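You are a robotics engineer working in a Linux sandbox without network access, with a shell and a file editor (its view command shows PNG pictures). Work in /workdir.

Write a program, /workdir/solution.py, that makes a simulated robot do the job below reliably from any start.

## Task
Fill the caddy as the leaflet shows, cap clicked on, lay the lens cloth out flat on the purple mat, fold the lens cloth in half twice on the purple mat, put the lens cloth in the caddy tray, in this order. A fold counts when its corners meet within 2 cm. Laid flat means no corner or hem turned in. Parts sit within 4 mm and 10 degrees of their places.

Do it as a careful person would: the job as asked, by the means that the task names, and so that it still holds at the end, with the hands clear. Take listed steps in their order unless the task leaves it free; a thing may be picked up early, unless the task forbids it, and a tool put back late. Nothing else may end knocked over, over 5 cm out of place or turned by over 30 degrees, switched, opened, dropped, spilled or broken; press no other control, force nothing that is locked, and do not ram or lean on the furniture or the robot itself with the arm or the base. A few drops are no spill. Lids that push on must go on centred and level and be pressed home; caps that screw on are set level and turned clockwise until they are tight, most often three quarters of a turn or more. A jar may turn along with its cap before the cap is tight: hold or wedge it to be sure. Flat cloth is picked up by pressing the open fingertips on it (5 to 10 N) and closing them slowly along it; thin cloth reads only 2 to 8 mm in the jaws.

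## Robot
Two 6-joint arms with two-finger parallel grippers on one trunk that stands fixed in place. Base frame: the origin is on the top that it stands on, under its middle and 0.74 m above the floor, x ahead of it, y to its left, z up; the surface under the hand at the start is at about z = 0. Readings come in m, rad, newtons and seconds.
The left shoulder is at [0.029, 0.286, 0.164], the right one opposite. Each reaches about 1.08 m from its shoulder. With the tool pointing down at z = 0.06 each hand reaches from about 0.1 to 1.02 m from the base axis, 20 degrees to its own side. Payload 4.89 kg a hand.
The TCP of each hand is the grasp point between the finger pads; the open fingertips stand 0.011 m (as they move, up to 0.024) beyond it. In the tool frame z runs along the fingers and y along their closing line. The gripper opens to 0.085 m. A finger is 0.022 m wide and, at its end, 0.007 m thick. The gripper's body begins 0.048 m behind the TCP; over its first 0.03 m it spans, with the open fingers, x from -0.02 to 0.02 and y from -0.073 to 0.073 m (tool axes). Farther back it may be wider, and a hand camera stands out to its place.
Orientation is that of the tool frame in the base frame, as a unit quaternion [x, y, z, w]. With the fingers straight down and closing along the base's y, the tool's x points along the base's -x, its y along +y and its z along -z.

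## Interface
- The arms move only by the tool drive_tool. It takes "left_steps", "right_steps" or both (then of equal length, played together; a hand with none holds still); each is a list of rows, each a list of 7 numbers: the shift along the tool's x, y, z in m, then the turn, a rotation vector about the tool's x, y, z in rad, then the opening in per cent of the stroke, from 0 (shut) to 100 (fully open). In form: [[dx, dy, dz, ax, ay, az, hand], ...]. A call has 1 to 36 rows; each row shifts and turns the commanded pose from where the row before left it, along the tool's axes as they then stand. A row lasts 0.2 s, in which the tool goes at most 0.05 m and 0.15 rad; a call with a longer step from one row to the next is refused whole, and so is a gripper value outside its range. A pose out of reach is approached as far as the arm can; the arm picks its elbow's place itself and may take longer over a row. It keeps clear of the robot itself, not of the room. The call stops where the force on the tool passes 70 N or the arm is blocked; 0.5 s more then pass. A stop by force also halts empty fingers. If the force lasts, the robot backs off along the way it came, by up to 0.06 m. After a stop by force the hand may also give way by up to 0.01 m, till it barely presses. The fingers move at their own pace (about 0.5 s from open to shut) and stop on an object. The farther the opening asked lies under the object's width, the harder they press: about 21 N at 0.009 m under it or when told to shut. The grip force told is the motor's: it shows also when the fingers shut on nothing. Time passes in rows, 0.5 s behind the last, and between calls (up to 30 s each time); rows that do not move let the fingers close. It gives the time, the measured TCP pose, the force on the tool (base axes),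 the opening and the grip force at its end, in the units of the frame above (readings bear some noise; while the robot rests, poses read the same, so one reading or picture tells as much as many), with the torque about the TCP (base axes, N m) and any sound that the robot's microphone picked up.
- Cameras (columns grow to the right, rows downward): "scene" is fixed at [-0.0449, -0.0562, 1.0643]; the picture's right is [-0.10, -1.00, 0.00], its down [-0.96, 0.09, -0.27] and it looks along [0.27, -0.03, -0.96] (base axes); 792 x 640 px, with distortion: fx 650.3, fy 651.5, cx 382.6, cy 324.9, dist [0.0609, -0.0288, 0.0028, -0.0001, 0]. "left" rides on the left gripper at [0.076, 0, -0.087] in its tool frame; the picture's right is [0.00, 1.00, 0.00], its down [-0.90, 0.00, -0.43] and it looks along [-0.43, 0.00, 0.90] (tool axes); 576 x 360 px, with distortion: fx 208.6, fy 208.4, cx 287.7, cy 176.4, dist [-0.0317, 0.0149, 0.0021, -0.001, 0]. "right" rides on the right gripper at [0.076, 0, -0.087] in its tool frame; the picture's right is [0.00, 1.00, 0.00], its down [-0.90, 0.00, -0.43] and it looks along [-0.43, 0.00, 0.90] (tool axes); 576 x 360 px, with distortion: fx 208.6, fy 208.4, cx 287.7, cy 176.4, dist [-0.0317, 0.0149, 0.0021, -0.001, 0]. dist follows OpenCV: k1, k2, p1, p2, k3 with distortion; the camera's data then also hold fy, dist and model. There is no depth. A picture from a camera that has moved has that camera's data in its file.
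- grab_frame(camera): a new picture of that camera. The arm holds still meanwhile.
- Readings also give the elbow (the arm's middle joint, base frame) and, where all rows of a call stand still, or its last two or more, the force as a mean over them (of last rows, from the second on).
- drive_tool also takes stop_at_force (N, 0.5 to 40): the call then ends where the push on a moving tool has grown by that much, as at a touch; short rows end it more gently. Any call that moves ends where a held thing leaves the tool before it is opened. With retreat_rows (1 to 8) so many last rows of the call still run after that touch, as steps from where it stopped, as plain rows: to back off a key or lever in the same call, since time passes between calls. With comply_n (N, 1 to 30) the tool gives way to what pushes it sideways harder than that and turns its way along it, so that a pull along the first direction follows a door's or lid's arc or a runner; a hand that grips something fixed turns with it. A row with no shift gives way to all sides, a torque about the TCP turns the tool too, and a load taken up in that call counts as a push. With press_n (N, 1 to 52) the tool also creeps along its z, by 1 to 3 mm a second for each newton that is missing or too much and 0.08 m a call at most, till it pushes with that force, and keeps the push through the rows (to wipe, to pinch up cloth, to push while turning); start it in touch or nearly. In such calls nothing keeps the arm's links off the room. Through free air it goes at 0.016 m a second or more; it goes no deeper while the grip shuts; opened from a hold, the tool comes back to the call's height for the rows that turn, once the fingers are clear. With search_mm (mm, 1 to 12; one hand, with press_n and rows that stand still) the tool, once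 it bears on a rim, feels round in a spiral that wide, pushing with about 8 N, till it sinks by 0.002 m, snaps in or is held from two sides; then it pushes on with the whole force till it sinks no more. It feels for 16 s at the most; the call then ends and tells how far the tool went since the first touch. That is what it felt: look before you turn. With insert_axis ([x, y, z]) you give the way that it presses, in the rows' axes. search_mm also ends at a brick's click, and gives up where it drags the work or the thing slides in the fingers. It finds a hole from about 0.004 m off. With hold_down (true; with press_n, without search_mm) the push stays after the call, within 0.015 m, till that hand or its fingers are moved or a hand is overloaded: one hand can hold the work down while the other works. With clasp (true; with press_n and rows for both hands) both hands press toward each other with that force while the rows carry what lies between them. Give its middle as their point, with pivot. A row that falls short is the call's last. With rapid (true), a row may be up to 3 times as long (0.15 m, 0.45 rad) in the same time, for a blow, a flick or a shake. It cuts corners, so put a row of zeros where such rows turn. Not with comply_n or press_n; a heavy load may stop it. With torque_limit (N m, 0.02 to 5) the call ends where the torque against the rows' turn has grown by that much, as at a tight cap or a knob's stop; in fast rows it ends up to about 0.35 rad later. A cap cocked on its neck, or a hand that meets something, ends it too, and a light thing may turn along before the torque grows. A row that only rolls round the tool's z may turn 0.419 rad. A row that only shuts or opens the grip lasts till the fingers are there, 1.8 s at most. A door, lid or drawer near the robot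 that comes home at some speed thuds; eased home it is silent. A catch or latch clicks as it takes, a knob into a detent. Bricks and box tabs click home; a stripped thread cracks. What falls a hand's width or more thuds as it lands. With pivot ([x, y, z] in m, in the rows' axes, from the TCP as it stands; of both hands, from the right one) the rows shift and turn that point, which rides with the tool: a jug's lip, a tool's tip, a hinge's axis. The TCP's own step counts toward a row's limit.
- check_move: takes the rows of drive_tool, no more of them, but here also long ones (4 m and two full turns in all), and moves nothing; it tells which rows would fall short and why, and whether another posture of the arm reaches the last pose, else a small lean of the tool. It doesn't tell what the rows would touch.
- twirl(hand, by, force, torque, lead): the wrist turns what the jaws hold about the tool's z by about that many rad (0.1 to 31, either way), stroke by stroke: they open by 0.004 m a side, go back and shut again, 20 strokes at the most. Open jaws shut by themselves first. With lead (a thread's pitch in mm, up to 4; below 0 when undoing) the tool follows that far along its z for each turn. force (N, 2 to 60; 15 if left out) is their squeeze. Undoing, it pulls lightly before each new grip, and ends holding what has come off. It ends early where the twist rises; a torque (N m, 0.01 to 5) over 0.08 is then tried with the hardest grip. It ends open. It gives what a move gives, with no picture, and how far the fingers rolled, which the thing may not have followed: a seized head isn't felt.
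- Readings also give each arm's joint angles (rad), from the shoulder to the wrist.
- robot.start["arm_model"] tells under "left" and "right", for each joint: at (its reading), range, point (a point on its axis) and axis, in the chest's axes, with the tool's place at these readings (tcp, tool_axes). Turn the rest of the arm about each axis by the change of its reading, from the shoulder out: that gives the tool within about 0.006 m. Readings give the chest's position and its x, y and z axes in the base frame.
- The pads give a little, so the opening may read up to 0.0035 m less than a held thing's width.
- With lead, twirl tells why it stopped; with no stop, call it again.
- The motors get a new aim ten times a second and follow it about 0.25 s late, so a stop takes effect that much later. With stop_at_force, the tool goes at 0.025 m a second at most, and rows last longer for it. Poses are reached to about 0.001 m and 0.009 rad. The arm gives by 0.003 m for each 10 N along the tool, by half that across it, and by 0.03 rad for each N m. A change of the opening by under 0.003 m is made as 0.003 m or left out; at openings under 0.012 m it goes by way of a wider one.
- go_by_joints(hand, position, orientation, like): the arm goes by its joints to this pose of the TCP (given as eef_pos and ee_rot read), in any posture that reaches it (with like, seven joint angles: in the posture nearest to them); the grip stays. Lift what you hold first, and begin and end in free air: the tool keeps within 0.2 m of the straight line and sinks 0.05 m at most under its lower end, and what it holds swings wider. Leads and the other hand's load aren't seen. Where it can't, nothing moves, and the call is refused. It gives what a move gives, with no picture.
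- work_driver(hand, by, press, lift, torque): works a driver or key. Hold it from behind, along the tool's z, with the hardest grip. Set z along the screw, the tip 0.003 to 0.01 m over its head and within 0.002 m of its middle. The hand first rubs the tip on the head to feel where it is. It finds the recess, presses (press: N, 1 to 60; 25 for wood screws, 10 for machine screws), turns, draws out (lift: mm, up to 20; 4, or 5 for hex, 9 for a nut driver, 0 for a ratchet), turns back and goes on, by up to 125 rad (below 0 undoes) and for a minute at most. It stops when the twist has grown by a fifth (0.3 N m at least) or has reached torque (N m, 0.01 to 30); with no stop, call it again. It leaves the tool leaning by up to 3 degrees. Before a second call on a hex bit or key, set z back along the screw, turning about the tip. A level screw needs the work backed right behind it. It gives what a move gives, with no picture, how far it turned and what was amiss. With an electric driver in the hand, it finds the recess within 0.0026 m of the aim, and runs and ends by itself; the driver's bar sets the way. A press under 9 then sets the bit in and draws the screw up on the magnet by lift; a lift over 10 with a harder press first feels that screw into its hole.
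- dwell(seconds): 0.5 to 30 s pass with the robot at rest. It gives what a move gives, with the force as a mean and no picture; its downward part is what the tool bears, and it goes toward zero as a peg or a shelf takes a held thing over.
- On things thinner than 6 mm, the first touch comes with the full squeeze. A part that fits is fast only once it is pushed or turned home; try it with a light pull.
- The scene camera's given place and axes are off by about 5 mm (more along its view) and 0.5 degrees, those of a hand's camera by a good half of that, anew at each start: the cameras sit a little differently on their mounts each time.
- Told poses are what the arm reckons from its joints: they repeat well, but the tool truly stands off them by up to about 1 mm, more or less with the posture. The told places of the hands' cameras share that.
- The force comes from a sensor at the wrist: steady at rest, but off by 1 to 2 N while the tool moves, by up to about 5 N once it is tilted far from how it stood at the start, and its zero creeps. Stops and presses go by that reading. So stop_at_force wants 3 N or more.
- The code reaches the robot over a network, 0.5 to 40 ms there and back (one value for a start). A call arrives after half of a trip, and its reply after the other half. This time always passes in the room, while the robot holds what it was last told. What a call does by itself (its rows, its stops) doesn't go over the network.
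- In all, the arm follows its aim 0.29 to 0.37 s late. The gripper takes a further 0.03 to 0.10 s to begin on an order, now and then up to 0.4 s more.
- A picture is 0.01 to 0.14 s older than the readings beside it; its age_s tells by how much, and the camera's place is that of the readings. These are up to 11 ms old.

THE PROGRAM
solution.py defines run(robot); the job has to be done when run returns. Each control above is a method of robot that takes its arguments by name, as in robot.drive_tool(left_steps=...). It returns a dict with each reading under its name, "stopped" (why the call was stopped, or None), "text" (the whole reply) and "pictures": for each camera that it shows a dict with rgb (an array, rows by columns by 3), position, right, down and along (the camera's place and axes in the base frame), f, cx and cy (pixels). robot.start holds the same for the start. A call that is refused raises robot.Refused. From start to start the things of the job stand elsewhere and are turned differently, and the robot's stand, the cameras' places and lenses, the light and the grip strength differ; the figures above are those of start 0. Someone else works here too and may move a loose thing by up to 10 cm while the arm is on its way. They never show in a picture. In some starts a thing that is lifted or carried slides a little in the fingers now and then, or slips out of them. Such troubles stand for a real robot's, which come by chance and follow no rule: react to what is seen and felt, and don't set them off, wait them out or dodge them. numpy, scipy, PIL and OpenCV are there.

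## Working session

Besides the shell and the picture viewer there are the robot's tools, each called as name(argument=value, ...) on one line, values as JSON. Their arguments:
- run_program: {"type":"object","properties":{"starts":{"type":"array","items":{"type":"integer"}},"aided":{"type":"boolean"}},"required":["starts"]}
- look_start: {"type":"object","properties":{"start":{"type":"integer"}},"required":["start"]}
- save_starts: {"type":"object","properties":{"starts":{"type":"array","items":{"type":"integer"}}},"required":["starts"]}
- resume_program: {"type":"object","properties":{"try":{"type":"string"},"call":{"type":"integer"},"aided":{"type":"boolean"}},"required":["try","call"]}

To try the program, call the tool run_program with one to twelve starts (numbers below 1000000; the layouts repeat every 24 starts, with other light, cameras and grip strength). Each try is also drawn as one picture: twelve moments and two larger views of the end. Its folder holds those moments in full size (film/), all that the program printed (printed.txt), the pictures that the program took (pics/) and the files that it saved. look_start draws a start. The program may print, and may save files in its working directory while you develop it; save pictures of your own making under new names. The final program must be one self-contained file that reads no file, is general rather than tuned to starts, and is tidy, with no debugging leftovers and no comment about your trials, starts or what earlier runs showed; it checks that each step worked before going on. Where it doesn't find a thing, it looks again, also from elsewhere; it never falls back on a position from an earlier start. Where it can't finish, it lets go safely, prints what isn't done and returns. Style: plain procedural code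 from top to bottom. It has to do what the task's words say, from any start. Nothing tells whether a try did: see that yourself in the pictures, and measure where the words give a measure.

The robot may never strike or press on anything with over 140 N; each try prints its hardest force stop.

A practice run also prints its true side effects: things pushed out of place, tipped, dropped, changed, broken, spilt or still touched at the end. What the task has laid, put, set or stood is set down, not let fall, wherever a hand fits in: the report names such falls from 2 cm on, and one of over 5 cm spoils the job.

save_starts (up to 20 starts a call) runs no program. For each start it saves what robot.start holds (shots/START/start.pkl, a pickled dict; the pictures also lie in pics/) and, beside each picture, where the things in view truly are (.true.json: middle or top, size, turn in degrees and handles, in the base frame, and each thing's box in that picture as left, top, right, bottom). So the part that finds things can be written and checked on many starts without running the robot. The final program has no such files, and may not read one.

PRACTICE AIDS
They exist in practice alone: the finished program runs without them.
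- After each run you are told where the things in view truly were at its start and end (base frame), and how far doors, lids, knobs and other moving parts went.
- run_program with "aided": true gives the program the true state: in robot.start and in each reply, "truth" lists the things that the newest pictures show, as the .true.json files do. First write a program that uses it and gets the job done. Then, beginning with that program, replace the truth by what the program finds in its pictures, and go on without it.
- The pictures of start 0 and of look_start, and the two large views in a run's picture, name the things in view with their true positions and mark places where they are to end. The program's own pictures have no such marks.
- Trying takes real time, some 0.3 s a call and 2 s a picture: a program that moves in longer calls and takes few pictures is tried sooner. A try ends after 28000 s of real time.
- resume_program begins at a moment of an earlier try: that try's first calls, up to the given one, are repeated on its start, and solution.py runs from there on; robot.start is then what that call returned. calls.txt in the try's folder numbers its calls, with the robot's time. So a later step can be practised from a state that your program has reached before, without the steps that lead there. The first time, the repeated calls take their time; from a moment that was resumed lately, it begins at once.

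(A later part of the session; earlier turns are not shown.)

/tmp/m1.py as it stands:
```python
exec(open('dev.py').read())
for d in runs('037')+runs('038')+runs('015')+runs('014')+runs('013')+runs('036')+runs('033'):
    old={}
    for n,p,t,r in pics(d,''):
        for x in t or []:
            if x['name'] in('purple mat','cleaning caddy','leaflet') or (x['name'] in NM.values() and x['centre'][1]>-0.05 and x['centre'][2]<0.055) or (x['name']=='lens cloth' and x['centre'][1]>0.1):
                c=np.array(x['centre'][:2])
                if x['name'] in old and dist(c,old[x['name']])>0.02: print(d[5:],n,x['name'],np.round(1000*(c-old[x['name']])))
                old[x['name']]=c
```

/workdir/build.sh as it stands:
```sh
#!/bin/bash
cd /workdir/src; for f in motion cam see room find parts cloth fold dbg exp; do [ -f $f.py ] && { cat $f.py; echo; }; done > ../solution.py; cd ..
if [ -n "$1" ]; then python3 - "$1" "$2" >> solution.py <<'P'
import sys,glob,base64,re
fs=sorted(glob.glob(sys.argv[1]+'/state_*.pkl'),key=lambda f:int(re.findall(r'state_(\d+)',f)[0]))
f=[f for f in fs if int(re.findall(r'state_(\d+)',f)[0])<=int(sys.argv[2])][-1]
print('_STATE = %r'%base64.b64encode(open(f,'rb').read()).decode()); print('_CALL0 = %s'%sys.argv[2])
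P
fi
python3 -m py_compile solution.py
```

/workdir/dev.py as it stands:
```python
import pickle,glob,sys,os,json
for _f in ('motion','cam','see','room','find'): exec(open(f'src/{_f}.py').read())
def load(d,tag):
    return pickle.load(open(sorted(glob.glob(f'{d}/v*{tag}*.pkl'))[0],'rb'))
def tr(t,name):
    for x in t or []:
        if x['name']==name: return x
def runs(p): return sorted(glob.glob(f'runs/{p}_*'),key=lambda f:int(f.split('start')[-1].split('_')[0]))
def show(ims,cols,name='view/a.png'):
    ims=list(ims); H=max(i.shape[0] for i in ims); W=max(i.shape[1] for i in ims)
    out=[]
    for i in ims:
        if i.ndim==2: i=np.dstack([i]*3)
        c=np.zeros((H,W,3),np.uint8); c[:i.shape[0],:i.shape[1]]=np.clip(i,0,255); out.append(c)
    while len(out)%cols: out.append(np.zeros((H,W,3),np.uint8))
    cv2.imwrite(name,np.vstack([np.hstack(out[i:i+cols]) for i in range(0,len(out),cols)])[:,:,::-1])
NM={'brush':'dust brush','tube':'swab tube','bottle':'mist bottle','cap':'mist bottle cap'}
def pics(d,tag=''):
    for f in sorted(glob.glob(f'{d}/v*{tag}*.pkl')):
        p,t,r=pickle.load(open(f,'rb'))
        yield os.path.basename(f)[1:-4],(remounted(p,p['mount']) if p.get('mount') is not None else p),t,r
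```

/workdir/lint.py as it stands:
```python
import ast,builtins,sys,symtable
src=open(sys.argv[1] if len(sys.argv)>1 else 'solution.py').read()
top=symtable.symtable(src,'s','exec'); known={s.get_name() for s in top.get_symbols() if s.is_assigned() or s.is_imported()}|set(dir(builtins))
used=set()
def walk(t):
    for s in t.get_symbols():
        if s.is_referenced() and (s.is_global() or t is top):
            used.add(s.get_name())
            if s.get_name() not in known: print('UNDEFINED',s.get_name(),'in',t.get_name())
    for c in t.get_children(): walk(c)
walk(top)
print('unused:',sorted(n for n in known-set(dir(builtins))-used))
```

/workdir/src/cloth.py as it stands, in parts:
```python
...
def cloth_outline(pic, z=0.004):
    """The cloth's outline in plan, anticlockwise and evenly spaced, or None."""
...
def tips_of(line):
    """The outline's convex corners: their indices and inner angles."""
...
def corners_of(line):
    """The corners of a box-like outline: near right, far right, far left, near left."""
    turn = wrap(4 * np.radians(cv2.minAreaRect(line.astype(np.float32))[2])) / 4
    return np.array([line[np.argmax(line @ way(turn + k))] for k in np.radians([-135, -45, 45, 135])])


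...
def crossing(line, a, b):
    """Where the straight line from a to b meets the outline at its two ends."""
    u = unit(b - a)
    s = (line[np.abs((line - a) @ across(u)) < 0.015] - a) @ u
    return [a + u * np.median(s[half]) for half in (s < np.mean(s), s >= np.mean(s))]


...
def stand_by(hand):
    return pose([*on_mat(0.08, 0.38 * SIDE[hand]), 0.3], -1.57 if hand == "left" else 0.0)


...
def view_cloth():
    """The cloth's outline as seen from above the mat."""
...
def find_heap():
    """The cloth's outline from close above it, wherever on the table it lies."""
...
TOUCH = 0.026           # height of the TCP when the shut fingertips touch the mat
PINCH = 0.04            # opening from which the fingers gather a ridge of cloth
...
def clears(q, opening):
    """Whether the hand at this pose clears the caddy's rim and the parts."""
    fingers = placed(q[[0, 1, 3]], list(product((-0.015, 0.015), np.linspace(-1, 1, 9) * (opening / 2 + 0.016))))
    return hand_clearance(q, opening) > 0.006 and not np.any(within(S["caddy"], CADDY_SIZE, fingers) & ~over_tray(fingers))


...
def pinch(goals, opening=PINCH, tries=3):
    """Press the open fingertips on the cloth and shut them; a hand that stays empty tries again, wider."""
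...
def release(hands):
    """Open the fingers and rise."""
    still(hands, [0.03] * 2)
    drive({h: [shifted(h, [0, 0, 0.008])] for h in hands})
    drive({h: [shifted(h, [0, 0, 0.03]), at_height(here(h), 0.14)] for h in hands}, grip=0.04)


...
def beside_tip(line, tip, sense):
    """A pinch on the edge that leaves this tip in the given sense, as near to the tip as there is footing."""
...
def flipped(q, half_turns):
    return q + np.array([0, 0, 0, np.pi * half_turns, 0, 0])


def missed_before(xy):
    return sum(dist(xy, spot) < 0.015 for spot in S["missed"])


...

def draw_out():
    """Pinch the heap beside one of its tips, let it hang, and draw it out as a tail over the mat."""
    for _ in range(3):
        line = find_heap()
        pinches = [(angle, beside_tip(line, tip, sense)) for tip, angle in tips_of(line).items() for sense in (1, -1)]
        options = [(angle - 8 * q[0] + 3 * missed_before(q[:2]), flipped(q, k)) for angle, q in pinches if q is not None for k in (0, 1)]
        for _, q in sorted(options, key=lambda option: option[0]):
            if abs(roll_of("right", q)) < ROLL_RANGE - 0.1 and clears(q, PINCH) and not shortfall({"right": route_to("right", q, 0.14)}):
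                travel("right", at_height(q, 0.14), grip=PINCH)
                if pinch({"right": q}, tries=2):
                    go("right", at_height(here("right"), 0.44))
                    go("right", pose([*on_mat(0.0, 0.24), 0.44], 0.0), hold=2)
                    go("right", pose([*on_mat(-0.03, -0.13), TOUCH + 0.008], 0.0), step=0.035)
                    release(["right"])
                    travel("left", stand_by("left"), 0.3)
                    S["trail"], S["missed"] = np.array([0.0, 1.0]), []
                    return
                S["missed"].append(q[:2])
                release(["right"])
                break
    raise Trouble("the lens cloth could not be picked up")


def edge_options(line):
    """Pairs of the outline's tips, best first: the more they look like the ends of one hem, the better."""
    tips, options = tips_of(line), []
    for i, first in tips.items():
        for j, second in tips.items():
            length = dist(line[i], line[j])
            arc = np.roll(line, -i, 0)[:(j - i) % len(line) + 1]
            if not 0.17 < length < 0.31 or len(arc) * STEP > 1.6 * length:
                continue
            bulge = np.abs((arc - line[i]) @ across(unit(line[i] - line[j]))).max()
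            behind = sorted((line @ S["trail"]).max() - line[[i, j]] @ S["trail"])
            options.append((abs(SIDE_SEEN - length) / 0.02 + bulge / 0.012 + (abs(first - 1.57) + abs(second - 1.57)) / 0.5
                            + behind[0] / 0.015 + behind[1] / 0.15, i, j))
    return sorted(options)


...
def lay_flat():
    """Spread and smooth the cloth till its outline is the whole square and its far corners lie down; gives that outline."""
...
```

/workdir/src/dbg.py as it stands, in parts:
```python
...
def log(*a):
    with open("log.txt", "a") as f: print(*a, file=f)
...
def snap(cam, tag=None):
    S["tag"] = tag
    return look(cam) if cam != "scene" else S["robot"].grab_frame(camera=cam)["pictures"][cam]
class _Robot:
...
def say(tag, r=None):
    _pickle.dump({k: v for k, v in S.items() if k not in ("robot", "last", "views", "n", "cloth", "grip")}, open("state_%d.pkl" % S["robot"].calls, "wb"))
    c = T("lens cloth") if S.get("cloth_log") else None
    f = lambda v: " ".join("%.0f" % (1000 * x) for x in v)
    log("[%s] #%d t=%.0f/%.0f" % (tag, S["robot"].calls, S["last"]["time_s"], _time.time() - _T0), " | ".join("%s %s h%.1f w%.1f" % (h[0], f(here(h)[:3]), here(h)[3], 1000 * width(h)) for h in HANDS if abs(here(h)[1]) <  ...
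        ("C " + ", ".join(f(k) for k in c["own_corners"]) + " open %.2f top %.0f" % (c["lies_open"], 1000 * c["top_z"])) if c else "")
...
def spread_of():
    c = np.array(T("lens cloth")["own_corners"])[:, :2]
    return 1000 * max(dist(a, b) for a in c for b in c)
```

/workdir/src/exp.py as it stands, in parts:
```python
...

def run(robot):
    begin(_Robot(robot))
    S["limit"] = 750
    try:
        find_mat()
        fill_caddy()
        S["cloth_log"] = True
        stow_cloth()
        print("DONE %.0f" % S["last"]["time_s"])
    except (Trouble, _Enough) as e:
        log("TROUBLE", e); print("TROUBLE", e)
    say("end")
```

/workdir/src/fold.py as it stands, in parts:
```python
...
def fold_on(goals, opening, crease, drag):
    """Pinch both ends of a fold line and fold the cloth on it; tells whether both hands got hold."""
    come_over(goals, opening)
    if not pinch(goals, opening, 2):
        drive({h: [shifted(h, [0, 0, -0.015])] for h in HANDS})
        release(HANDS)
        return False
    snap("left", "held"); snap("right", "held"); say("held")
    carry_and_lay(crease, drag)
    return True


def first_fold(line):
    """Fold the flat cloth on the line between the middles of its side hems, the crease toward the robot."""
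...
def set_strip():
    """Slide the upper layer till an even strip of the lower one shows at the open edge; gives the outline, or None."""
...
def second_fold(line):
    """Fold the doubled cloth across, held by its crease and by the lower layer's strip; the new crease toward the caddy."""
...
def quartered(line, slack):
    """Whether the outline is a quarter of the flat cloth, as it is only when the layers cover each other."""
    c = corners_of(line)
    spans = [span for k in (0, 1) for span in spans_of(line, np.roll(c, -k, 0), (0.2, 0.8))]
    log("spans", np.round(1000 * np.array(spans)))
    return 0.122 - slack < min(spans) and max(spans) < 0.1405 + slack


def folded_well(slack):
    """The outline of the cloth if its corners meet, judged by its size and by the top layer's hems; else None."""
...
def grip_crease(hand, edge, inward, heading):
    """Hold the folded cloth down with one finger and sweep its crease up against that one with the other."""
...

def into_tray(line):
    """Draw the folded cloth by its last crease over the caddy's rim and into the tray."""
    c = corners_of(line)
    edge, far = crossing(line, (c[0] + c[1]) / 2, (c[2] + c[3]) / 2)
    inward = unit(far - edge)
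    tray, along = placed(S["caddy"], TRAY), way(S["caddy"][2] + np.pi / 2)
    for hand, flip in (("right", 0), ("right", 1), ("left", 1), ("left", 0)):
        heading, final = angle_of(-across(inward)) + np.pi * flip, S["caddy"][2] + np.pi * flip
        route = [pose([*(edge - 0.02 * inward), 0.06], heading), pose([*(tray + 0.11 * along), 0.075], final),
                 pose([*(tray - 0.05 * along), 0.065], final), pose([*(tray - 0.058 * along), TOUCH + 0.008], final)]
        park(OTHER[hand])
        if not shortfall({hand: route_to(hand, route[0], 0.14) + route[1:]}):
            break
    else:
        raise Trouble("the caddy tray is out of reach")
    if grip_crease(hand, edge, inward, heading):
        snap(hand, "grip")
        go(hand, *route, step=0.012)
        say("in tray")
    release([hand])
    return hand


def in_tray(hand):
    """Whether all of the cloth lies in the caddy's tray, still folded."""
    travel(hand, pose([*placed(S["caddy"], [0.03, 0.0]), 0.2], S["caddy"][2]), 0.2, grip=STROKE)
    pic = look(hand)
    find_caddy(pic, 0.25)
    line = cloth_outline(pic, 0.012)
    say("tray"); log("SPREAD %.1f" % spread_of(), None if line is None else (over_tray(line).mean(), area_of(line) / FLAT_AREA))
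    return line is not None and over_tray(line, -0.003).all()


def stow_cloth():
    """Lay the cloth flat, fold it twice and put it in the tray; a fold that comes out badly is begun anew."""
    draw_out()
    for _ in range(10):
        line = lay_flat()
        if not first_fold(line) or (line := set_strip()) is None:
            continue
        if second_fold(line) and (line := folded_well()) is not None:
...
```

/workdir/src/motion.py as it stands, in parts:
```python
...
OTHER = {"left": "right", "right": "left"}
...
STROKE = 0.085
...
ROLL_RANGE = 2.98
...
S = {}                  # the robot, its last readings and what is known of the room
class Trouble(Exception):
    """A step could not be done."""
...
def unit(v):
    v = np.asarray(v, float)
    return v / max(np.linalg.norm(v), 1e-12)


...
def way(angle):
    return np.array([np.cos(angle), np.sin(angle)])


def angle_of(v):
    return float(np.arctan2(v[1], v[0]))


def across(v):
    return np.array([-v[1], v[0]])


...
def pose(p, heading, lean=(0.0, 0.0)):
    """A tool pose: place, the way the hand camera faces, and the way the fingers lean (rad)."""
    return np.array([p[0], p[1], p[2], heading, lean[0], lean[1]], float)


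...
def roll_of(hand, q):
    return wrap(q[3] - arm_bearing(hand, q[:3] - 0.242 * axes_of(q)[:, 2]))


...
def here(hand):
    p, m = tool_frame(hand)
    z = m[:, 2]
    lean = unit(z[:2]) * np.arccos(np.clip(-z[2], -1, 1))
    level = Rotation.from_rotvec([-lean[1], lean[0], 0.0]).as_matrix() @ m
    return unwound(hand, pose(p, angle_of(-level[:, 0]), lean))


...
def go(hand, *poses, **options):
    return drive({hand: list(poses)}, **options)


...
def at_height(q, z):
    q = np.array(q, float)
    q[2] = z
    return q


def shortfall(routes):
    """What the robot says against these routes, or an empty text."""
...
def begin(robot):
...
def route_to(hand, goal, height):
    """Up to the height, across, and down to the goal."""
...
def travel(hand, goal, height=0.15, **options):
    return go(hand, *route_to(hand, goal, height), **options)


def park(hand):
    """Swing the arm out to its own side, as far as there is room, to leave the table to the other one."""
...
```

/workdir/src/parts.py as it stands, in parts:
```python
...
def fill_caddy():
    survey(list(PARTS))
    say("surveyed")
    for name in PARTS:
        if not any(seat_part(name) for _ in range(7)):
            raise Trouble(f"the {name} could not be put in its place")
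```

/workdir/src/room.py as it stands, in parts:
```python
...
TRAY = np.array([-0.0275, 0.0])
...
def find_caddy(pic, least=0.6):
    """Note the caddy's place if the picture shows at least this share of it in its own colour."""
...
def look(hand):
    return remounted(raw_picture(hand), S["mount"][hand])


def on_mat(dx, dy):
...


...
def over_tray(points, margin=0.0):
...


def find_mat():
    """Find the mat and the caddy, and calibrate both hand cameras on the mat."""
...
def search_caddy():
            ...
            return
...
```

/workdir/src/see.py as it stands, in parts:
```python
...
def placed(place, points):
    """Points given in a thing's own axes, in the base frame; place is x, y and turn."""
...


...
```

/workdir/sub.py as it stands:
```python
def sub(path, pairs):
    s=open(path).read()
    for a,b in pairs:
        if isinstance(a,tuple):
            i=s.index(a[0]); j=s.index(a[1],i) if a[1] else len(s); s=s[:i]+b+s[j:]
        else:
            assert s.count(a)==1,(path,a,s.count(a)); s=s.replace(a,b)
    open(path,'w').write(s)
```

```bash
cd /workdir && sed -i "s/c=np.array(x\['centre'\]\[:2\])/c=np.array((x.get('centre') or x.get('top') or x.get('middle') or [v for k,v in x.items() if isinstance(v,list)][0])[:2])/" /tmp/m1.py && python3 /tmp/m1.py | grep -v "lens cloth" ; python3 /tmp/m1.py | grep "lens cloth" | grep -v view_cloth | head
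```

```text
037_start48 002_right_run leaflet [   5. -993.]
037_start48 003_right_run leaflet [ -5. 993.]
037_start48 006_right_survey leaflet [   5. -993.]
037_start48 013_right_take leaflet [ -5. 993.]
037_start48 014_right_view_caddy leaflet [   5. -993.]
037_start48 022_right_hover_over mist bottle cap [-71. -47.]
037_start48 028_right_hover_over mist bottle cap [ 53. -92.]
037_start50 003_right_run leaflet [   10. -1003.]
037_start50 003_right_run leaflet [ -10. 1003.]
037_start50 006_right_survey leaflet [   10. -1003.]
037_start50 013_right_survey leaflet [ -10. 1003.]
037_start50 015_right_survey leaflet [   10. -1003.]
037_start50 035_right_survey leaflet [ -10. 1003.]
037_start50 037_right_survey leaflet [   10. -1003.]
037_start50 050_right_view_cloth leaflet [ -10. 1003.]
037_start51 003_right_run leaflet [    8. -1030.]
037_start51 003_right_run leaflet [  -8. 1030.]
037_start51 006_right_survey leaflet [    8. -1030.]
037_start51 009_right_hover_over leaflet [  -8. 1030.]
037_start51 010_right_view_caddy leaflet [    8. -1030.]
037_start51 026_right_view_cloth leaflet [  -8. 1030.]
037_start51 039_left_held leaflet [    8. -1030.]
037_start51 041_right_view_edge leaflet [  -8. 1030.]
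037_start51 044_left_held leaflet [    8. -1030.]
037_start51 046_right_view_cloth leaflet [  -8. 1030.]
037_start51 051_right_grip leaflet [    8. -1030.]
037_start52 003_right_run leaflet [-1.000e+00 -1.013e+03]
037_start52 003_right_run leaflet [1.000e+00 1.013e+03]
037_start52 006_right_survey leaflet [-1.000e+00 -1.013e+03]
037_start52 029_right_view_cloth leaflet [1.000e+00 1.013e+03]
037_start52 034_left_held leaflet [-1.000e+00 -1.013e+03]
037_start52 036_right_view_edge leaflet [1.000e+00 1.013e+03]
037_start52 036_right_view_edge leaflet [-1.000e+00 -1.013e+03]
037_start52 037_right_view_edge leaflet [1.000e+00 1.013e+03]
037_start52 037_right_view_edge leaflet [-1.000e+00 -1.013e+03]
037_start52 038_right_view_cloth leaflet [1.000e+00 1.013e+03]
037_start52 039_left_held leaflet [-1.000e+00 -1.013e+03]
037_start52 041_right_view_cloth leaflet [1.000e+00 1.013e+03]
037_start52 042_right_top leaflet [-1.000e+00 -1.013e+03]
037_start52 043_right_sideX leaflet [1.000e+00 1.013e+03]
037_start52 043_right_sideX leaflet [-1.000e+00 -1.013e+03]
037_start52 044_right_sideD leaflet [1.000e+00 1.013e+03]
037_start52 044_right_sideD leaflet [-1.000e+00 -1.013e+03]
037_start52 045_right_sideY leaflet [1.000e+00 1.013e+03]
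037_start52 045_right_sideY leaflet [-1.000e+00 -1.013e+03]
037_start52 048_right_find_heap leaflet [1.000e+00 1.013e+03]
037_start52 050_right_find_heap leaflet [-1.000e+00 -1.013e+03]
037_start52 050_right_find_heap leaflet [1.000e+00 1.013e+03]
037_start52 055_right_find_heap leaflet [-1.000e+00 -1.013e+03]
037_start52 056_right_view_cloth leaflet [1.000e+00 1.013e+03]
037_start52 061_left_held leaflet [-1.000e+00 -1.013e+03]
037_start52 063_right_view_edge leaflet [1.000e+00 1.013e+03]
037_start52 063_right_view_edge leaflet [-1.000e+00 -1.013e+03]
037_start52 064_right_view_edge leaflet [1.000e+00 1.013e+03]
037_start52 064_right_view_edge leaflet [-1.000e+00 -1.013e+03]
037_start52 065_right_view_edge leaflet [1.000e+00 1.013e+03]
037_start52 065_right_view_edge leaflet [-1.000e+00 -1.013e+03]
037_start52 066_right_view_cloth leaflet [1.000e+00 1.013e+03]
037_start52 067_left_held leaflet [-1.000e+00 -1.013e+03]
037_start52 069_right_view_cloth leaflet [1.000e+00 1.013e+03]
037_start52 070_right_top leaflet [-1.000e+00 -1.013e+03]
037_start52 071_right_sideX leaflet [1.000e+00 1.013e+03]
037_start52 071_right_sideX leaflet [-1.000e+00 -1.013e+03]
037_start52 072_right_sideD leaflet [1.000e+00 1.013e+03]
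037_start52 072_right_sideD leaflet [-1.000e+00 -1.013e+03]
037_start52 073_right_sideY leaflet [1.000e+00 1.013e+03]
037_start52 073_right_sideY leaflet [-1.000e+00 -1.013e+03]
037_start52 076_right_find_heap leaflet [1.000e+00 1.013e+03]
037_start52 078_right_find_heap leaflet [-1.000e+00 -1.013e+03]
037_start52 078_right_find_heap leaflet [1.000e+00 1.013e+03]
037_start54 003_right_run leaflet [    9. -1040.]
037_start54 003_right_run leaflet [  -9. 1040.]
037_start54 014_right_view_caddy leaflet [    9. -1040.]
037_start54 017_right_take leaflet [  -9. 1040.]
037_start54 018_right_view_caddy leaflet [    9. -1040.]
037_start54 024_right_hover_over leaflet [  -9. 1040.]
037_start54 026_right_view_caddy mist bottle cap [-156. -144.]
037_start54 027_right_search_caddy leaflet [    9. -1040.]
037_start54 029_right_hover_over leaflet [  -9. 1040.]
037_start54 035_right_view_caddy leaflet [    9. -1040.]
037_start54 039_right_view_cloth leaflet [  -9. 1040.]
037_start54 045_left_held leaflet [    9. -1040.]
037_start54 047_right_view_edge leaflet [  -9. 1040.]
037_start54 050_left_held leaflet [    9. -1040.]
037_start54 052_right_view_cloth leaflet [  -9. 1040.]
037_start55 003_right_run leaflet [    6. -1016.]
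037_start55 003_right_run leaflet [  -6. 1016.]
037_start55 006_right_survey leaflet [    6. -1016.]
037_start55 028_right_view_cloth leaflet [  -6. 1016.]
037_start55 034_left_held leaflet [    6. -1016.]
037_start55 036_right_view_edge leaflet [  -6. 1016.]
037_start55 040_left_held leaflet [    6. -1016.]
037_start55 042_right_view_cloth leaflet [  -6. 1016.]
037_start55 043_right_top leaflet [    6. -1016.]
037_start55 044_right_sideX leaflet [  -6. 1016.]
037_start55 046_right_sideY leaflet [    6. -1016.]
037_start57 003_right_run leaflet [    7. -1017.]
037_start57 003_right_run leaflet [  -7. 1017.]
037_start57 006_right_survey leaflet [    7. -1017.]
037_start57 016_right_hover_over leaflet [  -7. 1017.]
037_start57 018_right_view_caddy leaflet [    7. -1017.]
037_start57 026_right_view_cloth leaflet [  -7. 1017.]
037_start58 003_right_run leaflet [   -3. -1022.]
037_start58 003_right_run leaflet [   3. 1022.]
037_start58 006_right_survey leaflet [   -3. -1022.]
037_start58 021_right_hover_over mist bottle [ -12. -102.]
037_start58 031_right_view_cloth leaflet [   3. 1022.]
037_start58 039_left_held leaflet [   -3. -1022.]
037_start58 041_right_view_edge leaflet [   3. 1022.]
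037_start58 044_left_held leaflet [   -3. -1022.]
037_start58 046_right_view_cloth leaflet [   3. 1022.]
037_start58 051_right_grip leaflet [   -3. -1022.]
037_start59 002_right_run leaflet [   -4. -1004.]
037_start59 003_right_run leaflet [   4. 1004.]
037_start59 006_right_survey leaflet [   -4. -1004.]
037_start59 009_right_hover_over leaflet [   4. 1004.]
037_start59 010_right_view_caddy leaflet [   -4. -1004.]
037_start59 013_right_take leaflet [   4. 1004.]
037_start59 014_right_view_caddy leaflet [   -4. -1004.]
037_start59 026_right_view_cloth leaflet [   4. 1004.]
037_start59 032_left_held leaflet [   -4. -1004.]
037_start59 034_right_view_edge leaflet [   4. 1004.]
037_start59 037_left_held leaflet [   -4. -1004.]
037_start59 039_right_view_cloth leaflet [   4. 1004.]
037_start59 044_right_grip leaflet [   -4. -1004.]
037_start60 001_right_run leaflet [  -5. -959.]
037_start60 002_right_run leaflet [  5. 959.]
037_start60 003_right_run leaflet [  -5. -959.]
037_start60 003_right_run leaflet [  5. 959.]
037_start60 004_right_run leaflet [  -5. -959.]
037_start60 005_right_run leaflet [  5. 959.]
037_start60 006_right_survey leaflet [  -5. -959.]
037_start60 017_right_take leaflet [  5. 959.]
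037_start60 018_right_view_caddy leaflet [  -5. -959.]
037_start60 026_right_view_cloth leaflet [  5. 959.]
037_start60 039_left_held leaflet [  -5. -959.]
037_start60 043_right_view_cloth leaflet [  5. 959.]
037_start60 044_left_held leaflet [  -5. -959.]
037_start60 046_right_view_cloth leaflet [  5. 959.]
037_start60 047_right_top leaflet [  -5. -959.]
037_start62 003_right_run leaflet [   13. -1019.]
037_start62 003_right_run leaflet [ -13. 1019.]
037_start62 006_right_survey leaflet [   13. -1019.]
037_start62 016_right_hover_over dust brush [-188.  -99.]
037_start62 019_right_hover_over leaflet [ -13. 1019.]
037_start62 021_right_view_caddy leaflet [   13. -1019.]
037_start62 032_right_hover_over mist bottle cap [  7. -27.]
037_start62 039_right_view_cloth leaflet [ -13. 1019.]
037_start65 003_right_run leaflet [    8. -1030.]
037_start65 003_right_run leaflet [  -8. 1030.]
037_start65 006_right_survey leaflet [    8. -1030.]
037_start65 012_right_hover_over leaflet [  -8. 1030.]
037_start65 014_right_view_caddy leaflet [    8. -1030.]
037_start65 020_right_hover_over leaflet [  -8. 1030.]
037_start65 022_right_view_caddy leaflet [    8. -1030.]
037_start65 026_right_view_cloth leaflet [  -8. 1030.]
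038_start50 003_right_run leaflet [   10. -1003.]
038_start50 003_right_run leaflet [ -10. 1003.]
038_start50 006_right_survey leaflet [   10. -1003.]
038_start50 013_right_survey leaflet [ -10. 1003.]
038_start50 015_right_survey leaflet [   10. -1003.]
038_start50 035_right_survey leaflet [ -10. 1003.]
038_start50 037_right_survey leaflet [   10. -1003.]
038_start50 050_right_view_cloth leaflet [ -10. 1003.]
038_start50 065_right_find_heap leaflet [   10. -1003.]
038_start52 003_right_run leaflet [-1.000e+00 -1.013e+03]
038_start52 003_right_run leaflet [1.000e+00 1.013e+03]
038_start52 006_right_survey leaflet [-1.000e+00 -1.013e+03]
038_start52 035_right_view_cloth leaflet [1.000e+00 1.013e+03]
038_start52 049_right_find_heap leaflet [-1.000e+00 -1.013e+03]
038_start53 003_right_run leaflet [    7. -1036.]
038_start53 003_right_run leaflet [  -7. 1036.]
038_start53 006_right_survey leaflet [    7. -1036.]
038_start53 014_right_view_caddy dust brush [  55. -192.]
038_start53 023_right_survey leaflet [  -7. 1036.]
038_start53 026_right_hover_over leaflet [    7. -1036.]
038_start53 030_right_take leaflet [  -7. 1036.]
038_start53 031_right_view_caddy leaflet [    7. -1036.]
038_start53 043_right_view_cloth leaflet [  -7. 1036.]
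038_start53 058_left_held leaflet [    7. -1036.]
038_start53 060_right_view_edge leaflet [  -7. 1036.]
038_start53 063_left_held leaflet [    7. -1036.]
038_start53 065_right_view_cloth leaflet [  -7. 1036.]
038_start53 073_left_grip leaflet [    7. -1036.]
038_start54 003_right_run leaflet [    9. -1040.]
038_start54 003_right_run leaflet [  -9. 1040.]
038_start54 014_right_hover_over dust brush [-20. -51.]
038_start54 016_right_view_caddy leaflet [    9. -1040.]
038_start54 019_right_take leaflet [  -9. 1040.]
038_start54 020_right_view_caddy leaflet [    9. -1040.]
038_start54 026_right_hover_over leaflet [  -9. 1040.]
038_start54 028_right_view_caddy leaflet [    9. -1040.]
038_start54 032_right_view_cloth leaflet [  -9. 1040.]
038_start54 038_left_held leaflet [    9. -1040.]
038_start54 040_right_view_edge leaflet [  -9. 1040.]
038_start54 043_left_held leaflet [    9. -1040.]
038_start54 045_right_view_cloth leaflet [  -9. 1040.]
038_start54 053_left_grip leaflet [    9. -1040.]
038_start57 003_right_run leaflet [    7. -1017.]
038_start57 003_right_run leaflet [  -7. 1017.]
038_start57 006_right_survey leaflet [    7. -1017.]
038_start57 026_right_survey leaflet [  -7. 1017.]
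038_start57 028_right_survey leaflet [    7. -1017.]
038_start57 039_right_survey leaflet [  -7. 1017.]
038_start57 041_right_survey leaflet [    7. -1017.]
038_start61 003_right_run leaflet [    8. -1030.]
038_start61 003_right_run leaflet [  -8. 1030.]
038_start61 006_right_survey leaflet [    8. -1030.]
038_start62 003_right_run leaflet [   13. -1019.]
038_start62 003_right_run leaflet [ -13. 1019.]
038_start62 006_right_survey leaflet [   13. -1019.]
038_start62 012_right_hover_over leaflet [ -13. 1019.]
038_start62 014_right_view_caddy leaflet [   13. -1019.]
038_start62 025_right_hover_over mist bottle cap [  4. -26.]
038_start62 032_right_view_cloth leaflet [ -13. 1019.]
038_start62 045_left_held leaflet [   13. -1019.]
038_start62 047_right_view_edge leaflet [ -13. 1019.]
038_start62 051_left_held leaflet [   13. -1019.]
038_start62 053_right_view_cloth leaflet [ -13. 1019.]
038_start63 003_right_run leaflet [    3. -1015.]
038_start63 003_right_run leaflet [  -3. 1015.]
038_start63 006_right_survey leaflet [    3. -1015.]
038_start63 023_right_hover_over leaflet [  -3. 1015.]
038_start63 025_right_view_caddy leaflet [    3. -1015.]
038_start63 029_right_view_cloth leaflet [  -3. 1015.]
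038_start63 036_left_held leaflet [    3. -1015.]
038_start63 038_right_view_edge leaflet [  -3. 1015.]
038_start63 038_right_view_edge leaflet [    3. -1015.]
038_start63 039_right_view_edge leaflet [  -3. 1015.]
038_start63 041_left_held leaflet [    3. -1015.]
038_start63 043_right_view_cloth leaflet [  -3. 1015.]
038_start63 051_right_grip leaflet [    3. -1015.]
038_start64 003_right_run leaflet [   12. -1016.]
038_start64 003_right_run leaflet [ -12. 1016.]
038_start64 006_right_survey leaflet [   12. -1016.]
038_start64 012_right_hover_over leaflet [ -12. 1016.]
038_start64 013_right_view_caddy leaflet [   12. -1016.]
038_start64 015_right_hover_over leaflet [ -12. 1016.]
038_start64 017_right_view_caddy leaflet [   12. -1016.]
038_start64 029_right_view_cloth leaflet [ -12. 1016.]
038_start65 003_right_run leaflet [    8. -1030.]
038_start65 003_right_run leaflet [  -8. 1030.]
038_start65 006_right_survey leaflet [    8. -1030.]
038_start65 012_right_hover_over leaflet [  -8. 1030.]
038_start65 014_right_view_caddy leaflet [    8. -1030.]
038_start65 020_right_hover_over leaflet [  -8. 1030.]
038_start65 022_right_view_caddy leaflet [    8. -1030.]
038_start65 026_right_view_cloth leaflet [  -8. 1030.]
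038_start65 035_left_held leaflet [    8. -1030.]
038_start65 037_right_view_edge leaflet [  -8. 1030.]
038_start65 040_left_held leaflet [    8. -1030.]
038_start65 042_right_view_cloth leaflet [  -8. 1030.]
038_start65 061_left_held leaflet [    8. -1030.]
038_start65 063_right_view_edge leaflet [  -8. 1030.]
038_start65 067_left_held leaflet [    8. -1030.]
038_start65 069_right_view_cloth leaflet [  -8. 1030.]
038_start66 003_right_run leaflet [    5. -1024.]
038_start66 003_right_run leaflet [  -5. 1024.]
038_start66 006_right_survey leaflet [    5. -1024.]
038_start66 017_right_take leaflet [  -5. 1024.]
038_start66 018_right_view_caddy leaflet [    5. -1024.]
038_start66 026_right_view_cloth leaflet [  -5. 1024.]
038_start66 042_left_held leaflet [    5. -1024.]
038_start66 044_right_view_edge leaflet [  -5. 1024.]
038_start66 044_right_view_edge leaflet [    5. -1024.]
038_start66 045_right_view_edge leaflet [  -5. 1024.]
038_start66 047_left_held leaflet [    5. -1024.]
038_start66 049_right_view_cloth leaflet [  -5. 1024.]
038_start66 050_right_top leaflet [    5. -1024.]
038_start66 051_right_sideX leaflet [  -5. 1024.]
038_start66 053_right_sideY leaflet [    5. -1024.]
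038_start66 054_right_againX leaflet [  -5. 1024.]
038_start66 055_right_againY leaflet [    5. -1024.]
038_start66 056_right_view_cloth leaflet [  -5. 1024.]
038_start66 057_right_grip leaflet [    5. -1024.]
038_start67 003_right_run leaflet [   10. -1037.]
038_start67 003_right_run leaflet [ -10. 1037.]
038_start67 006_right_survey leaflet [   10. -1037.]
038_start67 016_right_hover_over leaflet [ -10. 1037.]
038_start67 018_right_view_caddy leaflet [   10. -1037.]
038_start67 026_right_view_cloth leaflet [ -10. 1037.]
038_start67 034_left_held leaflet [   10. -1037.]
038_start67 036_right_view_edge leaflet [ -10. 1037.]
038_start67 039_left_held leaflet [   10. -1037.]
038_start67 041_right_view_cloth leaflet [ -10. 1037.]
038_start67 042_right_top leaflet [   10. -1037.]
038_start67 043_right_sideX leaflet [ -10. 1037.]
038_start67 054_right_find_heap leaflet [   10. -1037.]
038_start67 055_right_view_cloth leaflet [ -10. 1037.]
038_start67 058_right_find_heap leaflet [   10. -1037.]
038_start67 059_right_view_cloth leaflet [ -10. 1037.]
038_start67 063_right_find_heap leaflet [   10. -1037.]
038_start67 064_right_view_cloth leaflet [ -10. 1037.]
015_start3 003_right_run leaflet [    8. -1030.]
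015_start3 003_right_run leaflet [  -8. 1030.]
015_start3 006_right_survey leaflet [    8. -1030.]
015_start3 009_right_hover_over leaflet [  -8. 1030.]
015_start3 010_right_view_caddy leaflet [    8. -1030.]
015_start3 026_right_view_cloth leaflet [  -8. 1030.]
015_start7 003_right_run leaflet [    6. -1016.]
015_start7 003_right_run leaflet [  -6. 1016.]
015_start7 006_right_survey leaflet [    6. -1016.]
015_start7 012_right_hover_over dust brush [-67.  64.]
015_start7 035_right_view_cloth leaflet [  -6. 1016.]
015_start12 001_right_run leaflet [  -5. -959.]
015_start12 002_right_run leaflet [  5. 959.]
015_start12 003_right_run leaflet [  -5. -959.]
015_start12 003_right_run leaflet [  5. 959.]
015_start12 004_right_run leaflet [  -5. -959.]
015_start12 005_right_run leaflet [  5. 959.]
015_start12 006_right_survey leaflet [  -5. -959.]
015_start12 017_right_take leaflet [  5. 959.]
015_start12 018_right_view_caddy leaflet [  -5. -959.]
015_start12 026_right_view_cloth leaflet [  5. 959.]
015_start19 003_right_run leaflet [   10. -1037.]
015_start19 003_right_run leaflet [ -10. 1037.]
015_start19 006_right_survey leaflet [   10. -1037.]
015_start19 019_right_hover_over leaflet [ -10. 1037.]
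015_start19 021_right_view_caddy leaflet [   10. -1037.]
015_start19 023_right_hover_over leaflet [ -10. 1037.]
015_start19 024_right_survey leaflet [   10. -1037.]
015_start19 031_right_survey leaflet [ -10. 1037.]
015_start19 034_right_hover_over leaflet [   10. -1037.]
015_start21 003_right_run leaflet [    2. -1029.]
015_start21 003_right_run leaflet [  -2. 1029.]
015_start21 006_right_survey leaflet [    2. -1029.]
015_start23 003_right_run leaflet [    9. -1030.]
015_start23 003_right_run leaflet [  -9. 1030.]
015_start23 006_right_survey leaflet [    9. -1030.]
015_start23 016_right_hover_over leaflet [  -9. 1030.]
015_start23 018_right_view_caddy leaflet [    9. -1030.]
015_start23 026_right_view_cloth leaflet [  -9. 1030.]
014_start1 010_right_survey leaflet [  -8. 1030.]
014_start2 013_right_survey leaflet [ -10. 1003.]
014_start2 015_right_survey leaflet [   10. -1003.]
014_start2 036_right_survey leaflet [ -10. 1003.]
014_start2 038_right_survey leaflet [   10. -1003.]
014_start2 049_right_survey leaflet [ -10. 1003.]
014_start2 051_right_survey leaflet [   10. -1003.]
014_start2 062_right_survey leaflet [ -10. 1003.]
014_start2 064_right_survey leaflet [   10. -1003.]
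014_start2 075_right_survey leaflet [ -10. 1003.]
014_start2 077_right_survey leaflet [   10. -1003.]
014_start2 088_right_survey leaflet [ -10. 1003.]
014_start2 090_right_survey leaflet [   10. -1003.]
014_start2 101_right_survey leaflet [ -10. 1003.]
014_start2 103_right_survey leaflet [   10. -1003.]
014_start14 013_right_hover_over leaflet [ -13. 1019.]
014_start14 015_right_view_caddy leaflet [   13. -1019.]
014_start14 024_right_hover_over mist bottle cap [278. -89.]
014_start15 024_right_hover_over leaflet [  -3. 1015.]
014_start15 026_right_view_caddy leaflet [    3. -1015.]
014_start16 011_right_hover_over leaflet [ -12. 1016.]
014_start16 013_right_view_caddy leaflet [   12. -1016.]
014_start16 015_right_hover_over leaflet [ -12. 1016.]
014_start16 017_right_view_caddy leaflet [   12. -1016.]
014_start16 026_right_hover_over mist bottle cap [ 234. -131.]
014_start28 013_right_hover_over dust brush [92.  8.]
014_start28 014_right_hover_over leaflet [1.000e+00 1.013e+03]
014_start28 016_right_view_caddy leaflet [-1.000e+00 -1.013e+03]
013_start0 015_right_at_tube leaflet [ -5. 993.]
013_start0 016_right_seat leaflet [   5. -993.]
013_start2 011_right_survey leaflet [ -10. 1003.]
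013_start9 019_right_sight_closely leaflet [  -7. 1017.]
013_start9 021_right_seat leaflet [    7. -1017.]
013_start13 009_left_sight_closely leaflet [  -8. 1030.]
013_start13 011_right_sight_closely dust brush [-190. -190.]
013_start13 013_right_seat leaflet [    8. -1030.]
036_start3 003_right_run leaflet [    8. -1030.]
036_start3 003_right_run leaflet [  -8. 1030.]
036_start4 003_right_run leaflet [-1.000e+00 -1.013e+03]
036_start4 003_right_run leaflet [1.000e+00 1.013e+03]
036_start5 003_right_run leaflet [    7. -1036.]
036_start5 003_right_run leaflet [  -7. 1036.]
036_start8 003_right_run leaflet [   -2. -1022.]
036_start8 003_right_run leaflet [   2. 1022.]
036_start13 003_right_run leaflet [    8. -1030.]
036_start13 003_right_run leaflet [  -8. 1030.]
036_start15 003_right_run leaflet [    3. -1015.]
036_start15 003_right_run leaflet [  -3. 1015.]
036_start16 003_right_run leaflet [   12. -1016.]
036_start16 003_right_run leaflet [ -12. 1016.]
036_start16 015_right_far leaflet [   12. -1016.]
036_start16 016_right_near leaflet [ -12. 1016.]
036_start18 003_right_run leaflet [    5. -1024.]
036_start18 003_right_run leaflet [  -5. 1024.]
036_start22 003_right_run leaflet [    8. -1030.]
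036_start22 003_right_run leaflet [  -8. 1030.]
036_start23 003_right_run leaflet [    9. -1030.]
036_start23 003_right_run leaflet [  -9. 1030.]
033_start0 002_right_run leaflet [   5. -993.]
033_start0 003_right_run leaflet [ -5. 993.]
033_start0 025_left_held leaflet [   5. -993.]
033_start0 027_right_view_edge leaflet [ -5. 993.]
033_start0 030_left_held leaflet [   5. -993.]
033_start0 032_right_view_cloth leaflet [ -5. 993.]
033_start0 035_left_grip leaflet [   5. -993.]
033_start3 003_right_run leaflet [    8. -1030.]
033_start3 003_right_run leaflet [  -8. 1030.]
033_start3 014_left_held leaflet [    8. -1030.]
033_start3 016_right_view_edge leaflet [  -8. 1030.]
033_start3 019_left_held leaflet [    8. -1030.]
033_start3 021_right_view_cloth leaflet [  -8. 1030.]
033_start3 024_right_grip leaflet [    8. -1030.]
033_start4 003_right_run leaflet [-1.000e+00 -1.013e+03]
033_start4 003_right_run leaflet [1.000e+00 1.013e+03]
033_start4 018_right_view_cloth mist bottle cap [ 12. -45.]
033_start7 003_right_run leaflet [    6. -1016.]
033_start7 003_right_run leaflet [  -6. 1016.]
033_start7 022_left_held leaflet [    6. -1016.]
033_start7 024_right_view_edge leaflet [  -6. 1016.]
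033_start7 027_left_held leaflet [    6. -1016.]
033_start7 029_right_view_cloth leaflet [  -6. 1016.]
033_start8 003_right_run leaflet [   -2. -1022.]
033_start8 003_right_run leaflet [   2. 1022.]
033_start13 003_right_run leaflet [    8. -1030.]
033_start13 003_right_run leaflet [  -8. 1030.]
033_start15 003_right_run leaflet [    3. -1015.]
033_start15 003_right_run leaflet [  -3. 1015.]
033_start15 018_left_held leaflet [    3. -1015.]
033_start15 020_right_view_edge leaflet [  -3. 1015.]
033_start15 023_left_held leaflet [    3. -1015.]
033_start15 025_right_view_cloth leaflet [  -3. 1015.]
033_start15 028_right_grip leaflet [    3. -1015.]
033_start21 003_right_run leaflet [    2. -1029.]
033_start21 003_right_run leaflet [  -2. 1029.]
033_start21 010_right_view_cloth mist bottle [-64.  17.]
033_start22 003_right_run leaflet [    8. -1030.]
033_start22 003_right_run leaflet [  -8. 1030.]
033_start22 022_left_held leaflet [    8. -1030.]
033_start22 024_right_view_edge leaflet [  -8. 1030.]
033_start22 026_left_held leaflet [    8. -1030.]
033_start22 028_right_view_cloth leaflet [  -8. 1030.]
033_start22 030_right_sideX leaflet [    8. -1030.]
033_start22 033_right_view_cloth leaflet [  -8. 1030.]
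033_start23 003_right_run leaflet [    9. -1030.]
033_start23 003_right_run leaflet [  -9. 1030.]
```

```bash
cd /workdir && python3 - <<'P'
from sub import sub
sub('src/fold.py',[
(('def into_tray(line):',None),'''def into_tray(line):
    """Draw the folded cloth by its last crease over the caddy's rim and into the tray; gives the hand that did, or None."""
    if not find_caddy(S["above"], 0.25):
        search_caddy()
    c = corners_of(line)
    edge, far = crossing(line, (c[0] + c[1]) / 2, (c[2] + c[3]) / 2)
    inward = unit(far - edge)
    tray, along = placed(S["caddy"], TRAY), way(S["caddy"][2] + np.pi / 2)
    for hand, flip in (("right", 0), ("right", 1), ("left", 1), ("left", 0)):
        heading, final = angle_of(-across(inward)) + np.pi * flip, S["caddy"][2] + np.pi * flip
        route = [pose([*(edge - 0.02 * inward), 0.06], heading), pose([*(tray + 0.11 * along), 0.075], final),
                 pose([*(tray - 0.05 * along), 0.065], final), pose([*(tray - 0.058 * along), TOUCH + 0.008], final)]
        park(OTHER[hand])
        if not shortfall({hand: route_to(hand, route[0], 0.14) + route[1:]}):
            break
    else:
        raise Trouble("the caddy tray is out of reach")
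    gripped = grip_crease(hand, edge, inward, heading)
    if gripped:
        go(hand, *route, step=0.012)
    release([hand])
    return hand if gripped else None


def in_tray(hand, slack):
    """Whether all of the cloth lies in the caddy's tray, still folded."""
    travel(hand, pose([*placed(S["caddy"], [0.03, 0.0]), 0.2], S["caddy"][2]), 0.2, grip=STROKE)
    pic = look(hand)
    find_caddy(pic, 0.25)
    line = cloth_outline(pic, 0.012)
    say("tray"); log("SPREAD %.1f" % spread_of())
    return line is not None and over_tray(line, -0.003).all() and quartered(line, slack + 0.01)


def fold_and_stow(slack):
    """One attempt, from the cloth in any state; tells whether it ended folded in the tray."""
    if not first_fold(lay_flat()) or (line := set_strip()) is None or not second_fold(line):
        return False
    for _ in range(3):
        line = folded_well(slack)
        if line is None:
            break
        if hand := into_tray(line):
            if in_tray(hand, slack):
                return True
            break
    draw_out()
    return False


def stow_cloth():
    """Lay the cloth flat, fold it twice and put it in the tray; a fold that comes out badly is begun anew."""
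    draw_out()
    if not any(fold_and_stow(0.001 * max(0, attempt - 2)) for attempt in range(12)):
        raise Trouble("the lens cloth could not be folded and put in the tray")
'''),
('''    snap("left", "held"); snap("right", "held"); say("held")
''','''    say("held")
''')])
open('src/exp.py','w').write('''def run(robot):
    begin(_Robot(robot))
    S["limit"] = 1050
    try:
        find_mat()
        fill_caddy()
        S["cloth_log"] = True
        stow_cloth()
        print("DONE %.0f" % S["last"]["time_s"])
    except (Trouble, _Enough) as e:
        log("TROUBLE", e); print("TROUBLE", e)
    say("end")
''')
P
./build.sh && python3 lint.py; grep -v "^  check" runs/038_start67/log.txt | grep -A14 "SPREAD 31" | cut -c1-190 | grep -v "patted\|tidied"
```

```text
UNDEFINED _STATE in restore
UNDEFINED _CALL0 in restore
unused: ['restore', 'run', 'snap']
SPREAD 31.8
[view] #255 t=489/901 l 410 339 300 h-1.6 w84.8 | r 318 -42 360 h0.0 w85.1  C 368 24 11, 361 -7 5, 376 19 3, 373 22 3 open 0.25 top 28
   area 0.241 lacks [141, 203, 147, 140, 197, 137] blunt [7, 6, 8, 2]
[view] #257 t=491/904 l 410 339 300 h-1.6 w84.8 | r 320 -41 360 h0.0 w85.1  C 368 24 11, 361 -7 5, 376 19 3, 373 22 3 open 0.25 top 28
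   area 0.241 lacks [141, 203, 147, 138, 196, 138] blunt [9, 5, 6, 3]
[pinch] #269 t=515/936 r 370 -13 49 h0.0 w5.1  C 370 3 21, 361 -12 25, 376 -4 10, 374 -3 12 open 0.22 top 44
[view] #278 t=536/987 l 411 340 300 h-1.6 w84.8 | r 319 -41 361 h0.0 w85.1  C 304 -153 16, 287 -173 19, 310 -160 6, 310 -163 8 open 0.14 top 55
   area 0.122 lacks [140, 247, 221, 190, 245, 159] blunt [4, 22, 10, 7]
[view] #280 t=538/989 l 411 339 300 h-1.6 w84.8 | r 319 -40 360 h0.0 w85.1  C 304 -153 16, 287 -173 19, 310 -160 6, 310 -163 8 open 0.14 top 55
   area 0.122 lacks [140, 248, 223, 188, 244, 159] blunt [4, 20, 12, 4]
[pinch] #294 t=570/1029 r 306 -145 51 h-0.2 w2.6  C 313 -146 25, 286 -169 20, 311 -163 5, 312 -157 8 open 0.13 top 62
[view] #303 t=590/1076 l 410 340 299 h-1.6 w84.8 | r 319 -41 360 h0.0 w85.1  C 257 -214 14, 293 -145 12, 318 -150 15, 286 -198 23 open 0.22 top 47
   area 0.212 lacks [167, 211, 146, 148, 217, 145] blunt [1, 8, 12, 2]
[view] #305 t=592/1079 l 411 338 300 h-1.6 w85.1 | r 320 -40 360 h0.0 w85.1  C 257 -214 14, 293 -145 12, 318 -150 15, 286 -198 23 open 0.22 top 47
   area 0.212 lacks [170, 214, 147, 148, 217, 145] blunt [1, 6, 13, 4]
```

```bash
cd /workdir && python3 - <<'P'
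from sub import sub
sub('src/cloth.py',[
(('def draw_out():','def edge_options(line):'),'''def draw_tail(pinches):
    """Take the cloth at the first of these pinches that the hand can reach, let it hang, and draw it out over the mat."""
    for q in pinches:
        if abs(roll_of("right", q)) < ROLL_RANGE - 0.1 and clears(q, PINCH) and not shortfall({"right": route_to("right", q, 0.14)}):
            break
    else:
        return False
    travel("right", at_height(q, 0.14), grip=PINCH)
    if not pinch({"right": q}, tries=2):
        S["missed"].append(q[:2])
        release(["right"])
        return False
    go("right", at_height(here("right"), 0.44))
    go("right", pose([*on_mat(0.0, 0.24), 0.44], 0.0), hold=2)
    go("right", pose([*on_mat(-0.03, -0.13), TOUCH + 0.008], 0.0), step=0.035)
    release(["right"])
    travel("left", stand_by("left"), 0.3)
    S["trail"], S["missed"] = np.array([0.0, 1.0]), []
    return True


def draw_out():
    """Draw the heap out by a pinch beside one of its tips or, failing that, near its middle."""
    for _ in range(6):
        line = find_heap()
        pinches = [(angle, beside_tip(line, tip, sense)) for tip, angle in tips_of(line).items() for sense in (1, -1)]
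        pinches += [(6.0, pose([*(line.mean(0) + 0.02 * way(heading)), TOUCH], heading)) for heading in np.arange(4) * np.pi / 4]
        options = [(angle - 8 * q[0] + 3 * missed_before(q[:2]), flipped(q, k)) for angle, q in pinches if q is not None for k in (0, 1)]
        if draw_tail(q for _, q in sorted(options, key=lambda option: option[0])):
            return
    raise Trouble("the lens cloth could not be picked up")


def unfold():
    """Open the folded cloth by drawing it out by the corner of its top layer alone."""
    line = view_cloth()
    park("left")
    if line is None or not draw_tail([pose([*(corners_of(line)[2] - [0.036, 0.046]), TOUCH + 0.004], 0.0)]):
        draw_out()


''')])
sub('src/fold.py',[
(('def fold_and_stow(slack):','def stow_cloth():'),'''def fold_and_stow(slack):
    """One attempt, from the cloth drawn out on the mat; tells whether it ended folded in the tray."""
    if not first_fold(lay_flat()):
        return False
    if (line := set_strip()) is not None and second_fold(line):
        for _ in range(3):
            if (line := folded_well(slack)) is None:
                break
            if hand := into_tray(line):
                if in_tray(hand, slack):
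                    return True
                draw_out()
                return False
    unfold()
    return False


''')])
P
./build.sh && python3 lint.py
```

```text
UNDEFINED _STATE in restore
UNDEFINED _CALL0 in restore
unused: ['restore', 'run', 'snap']
```

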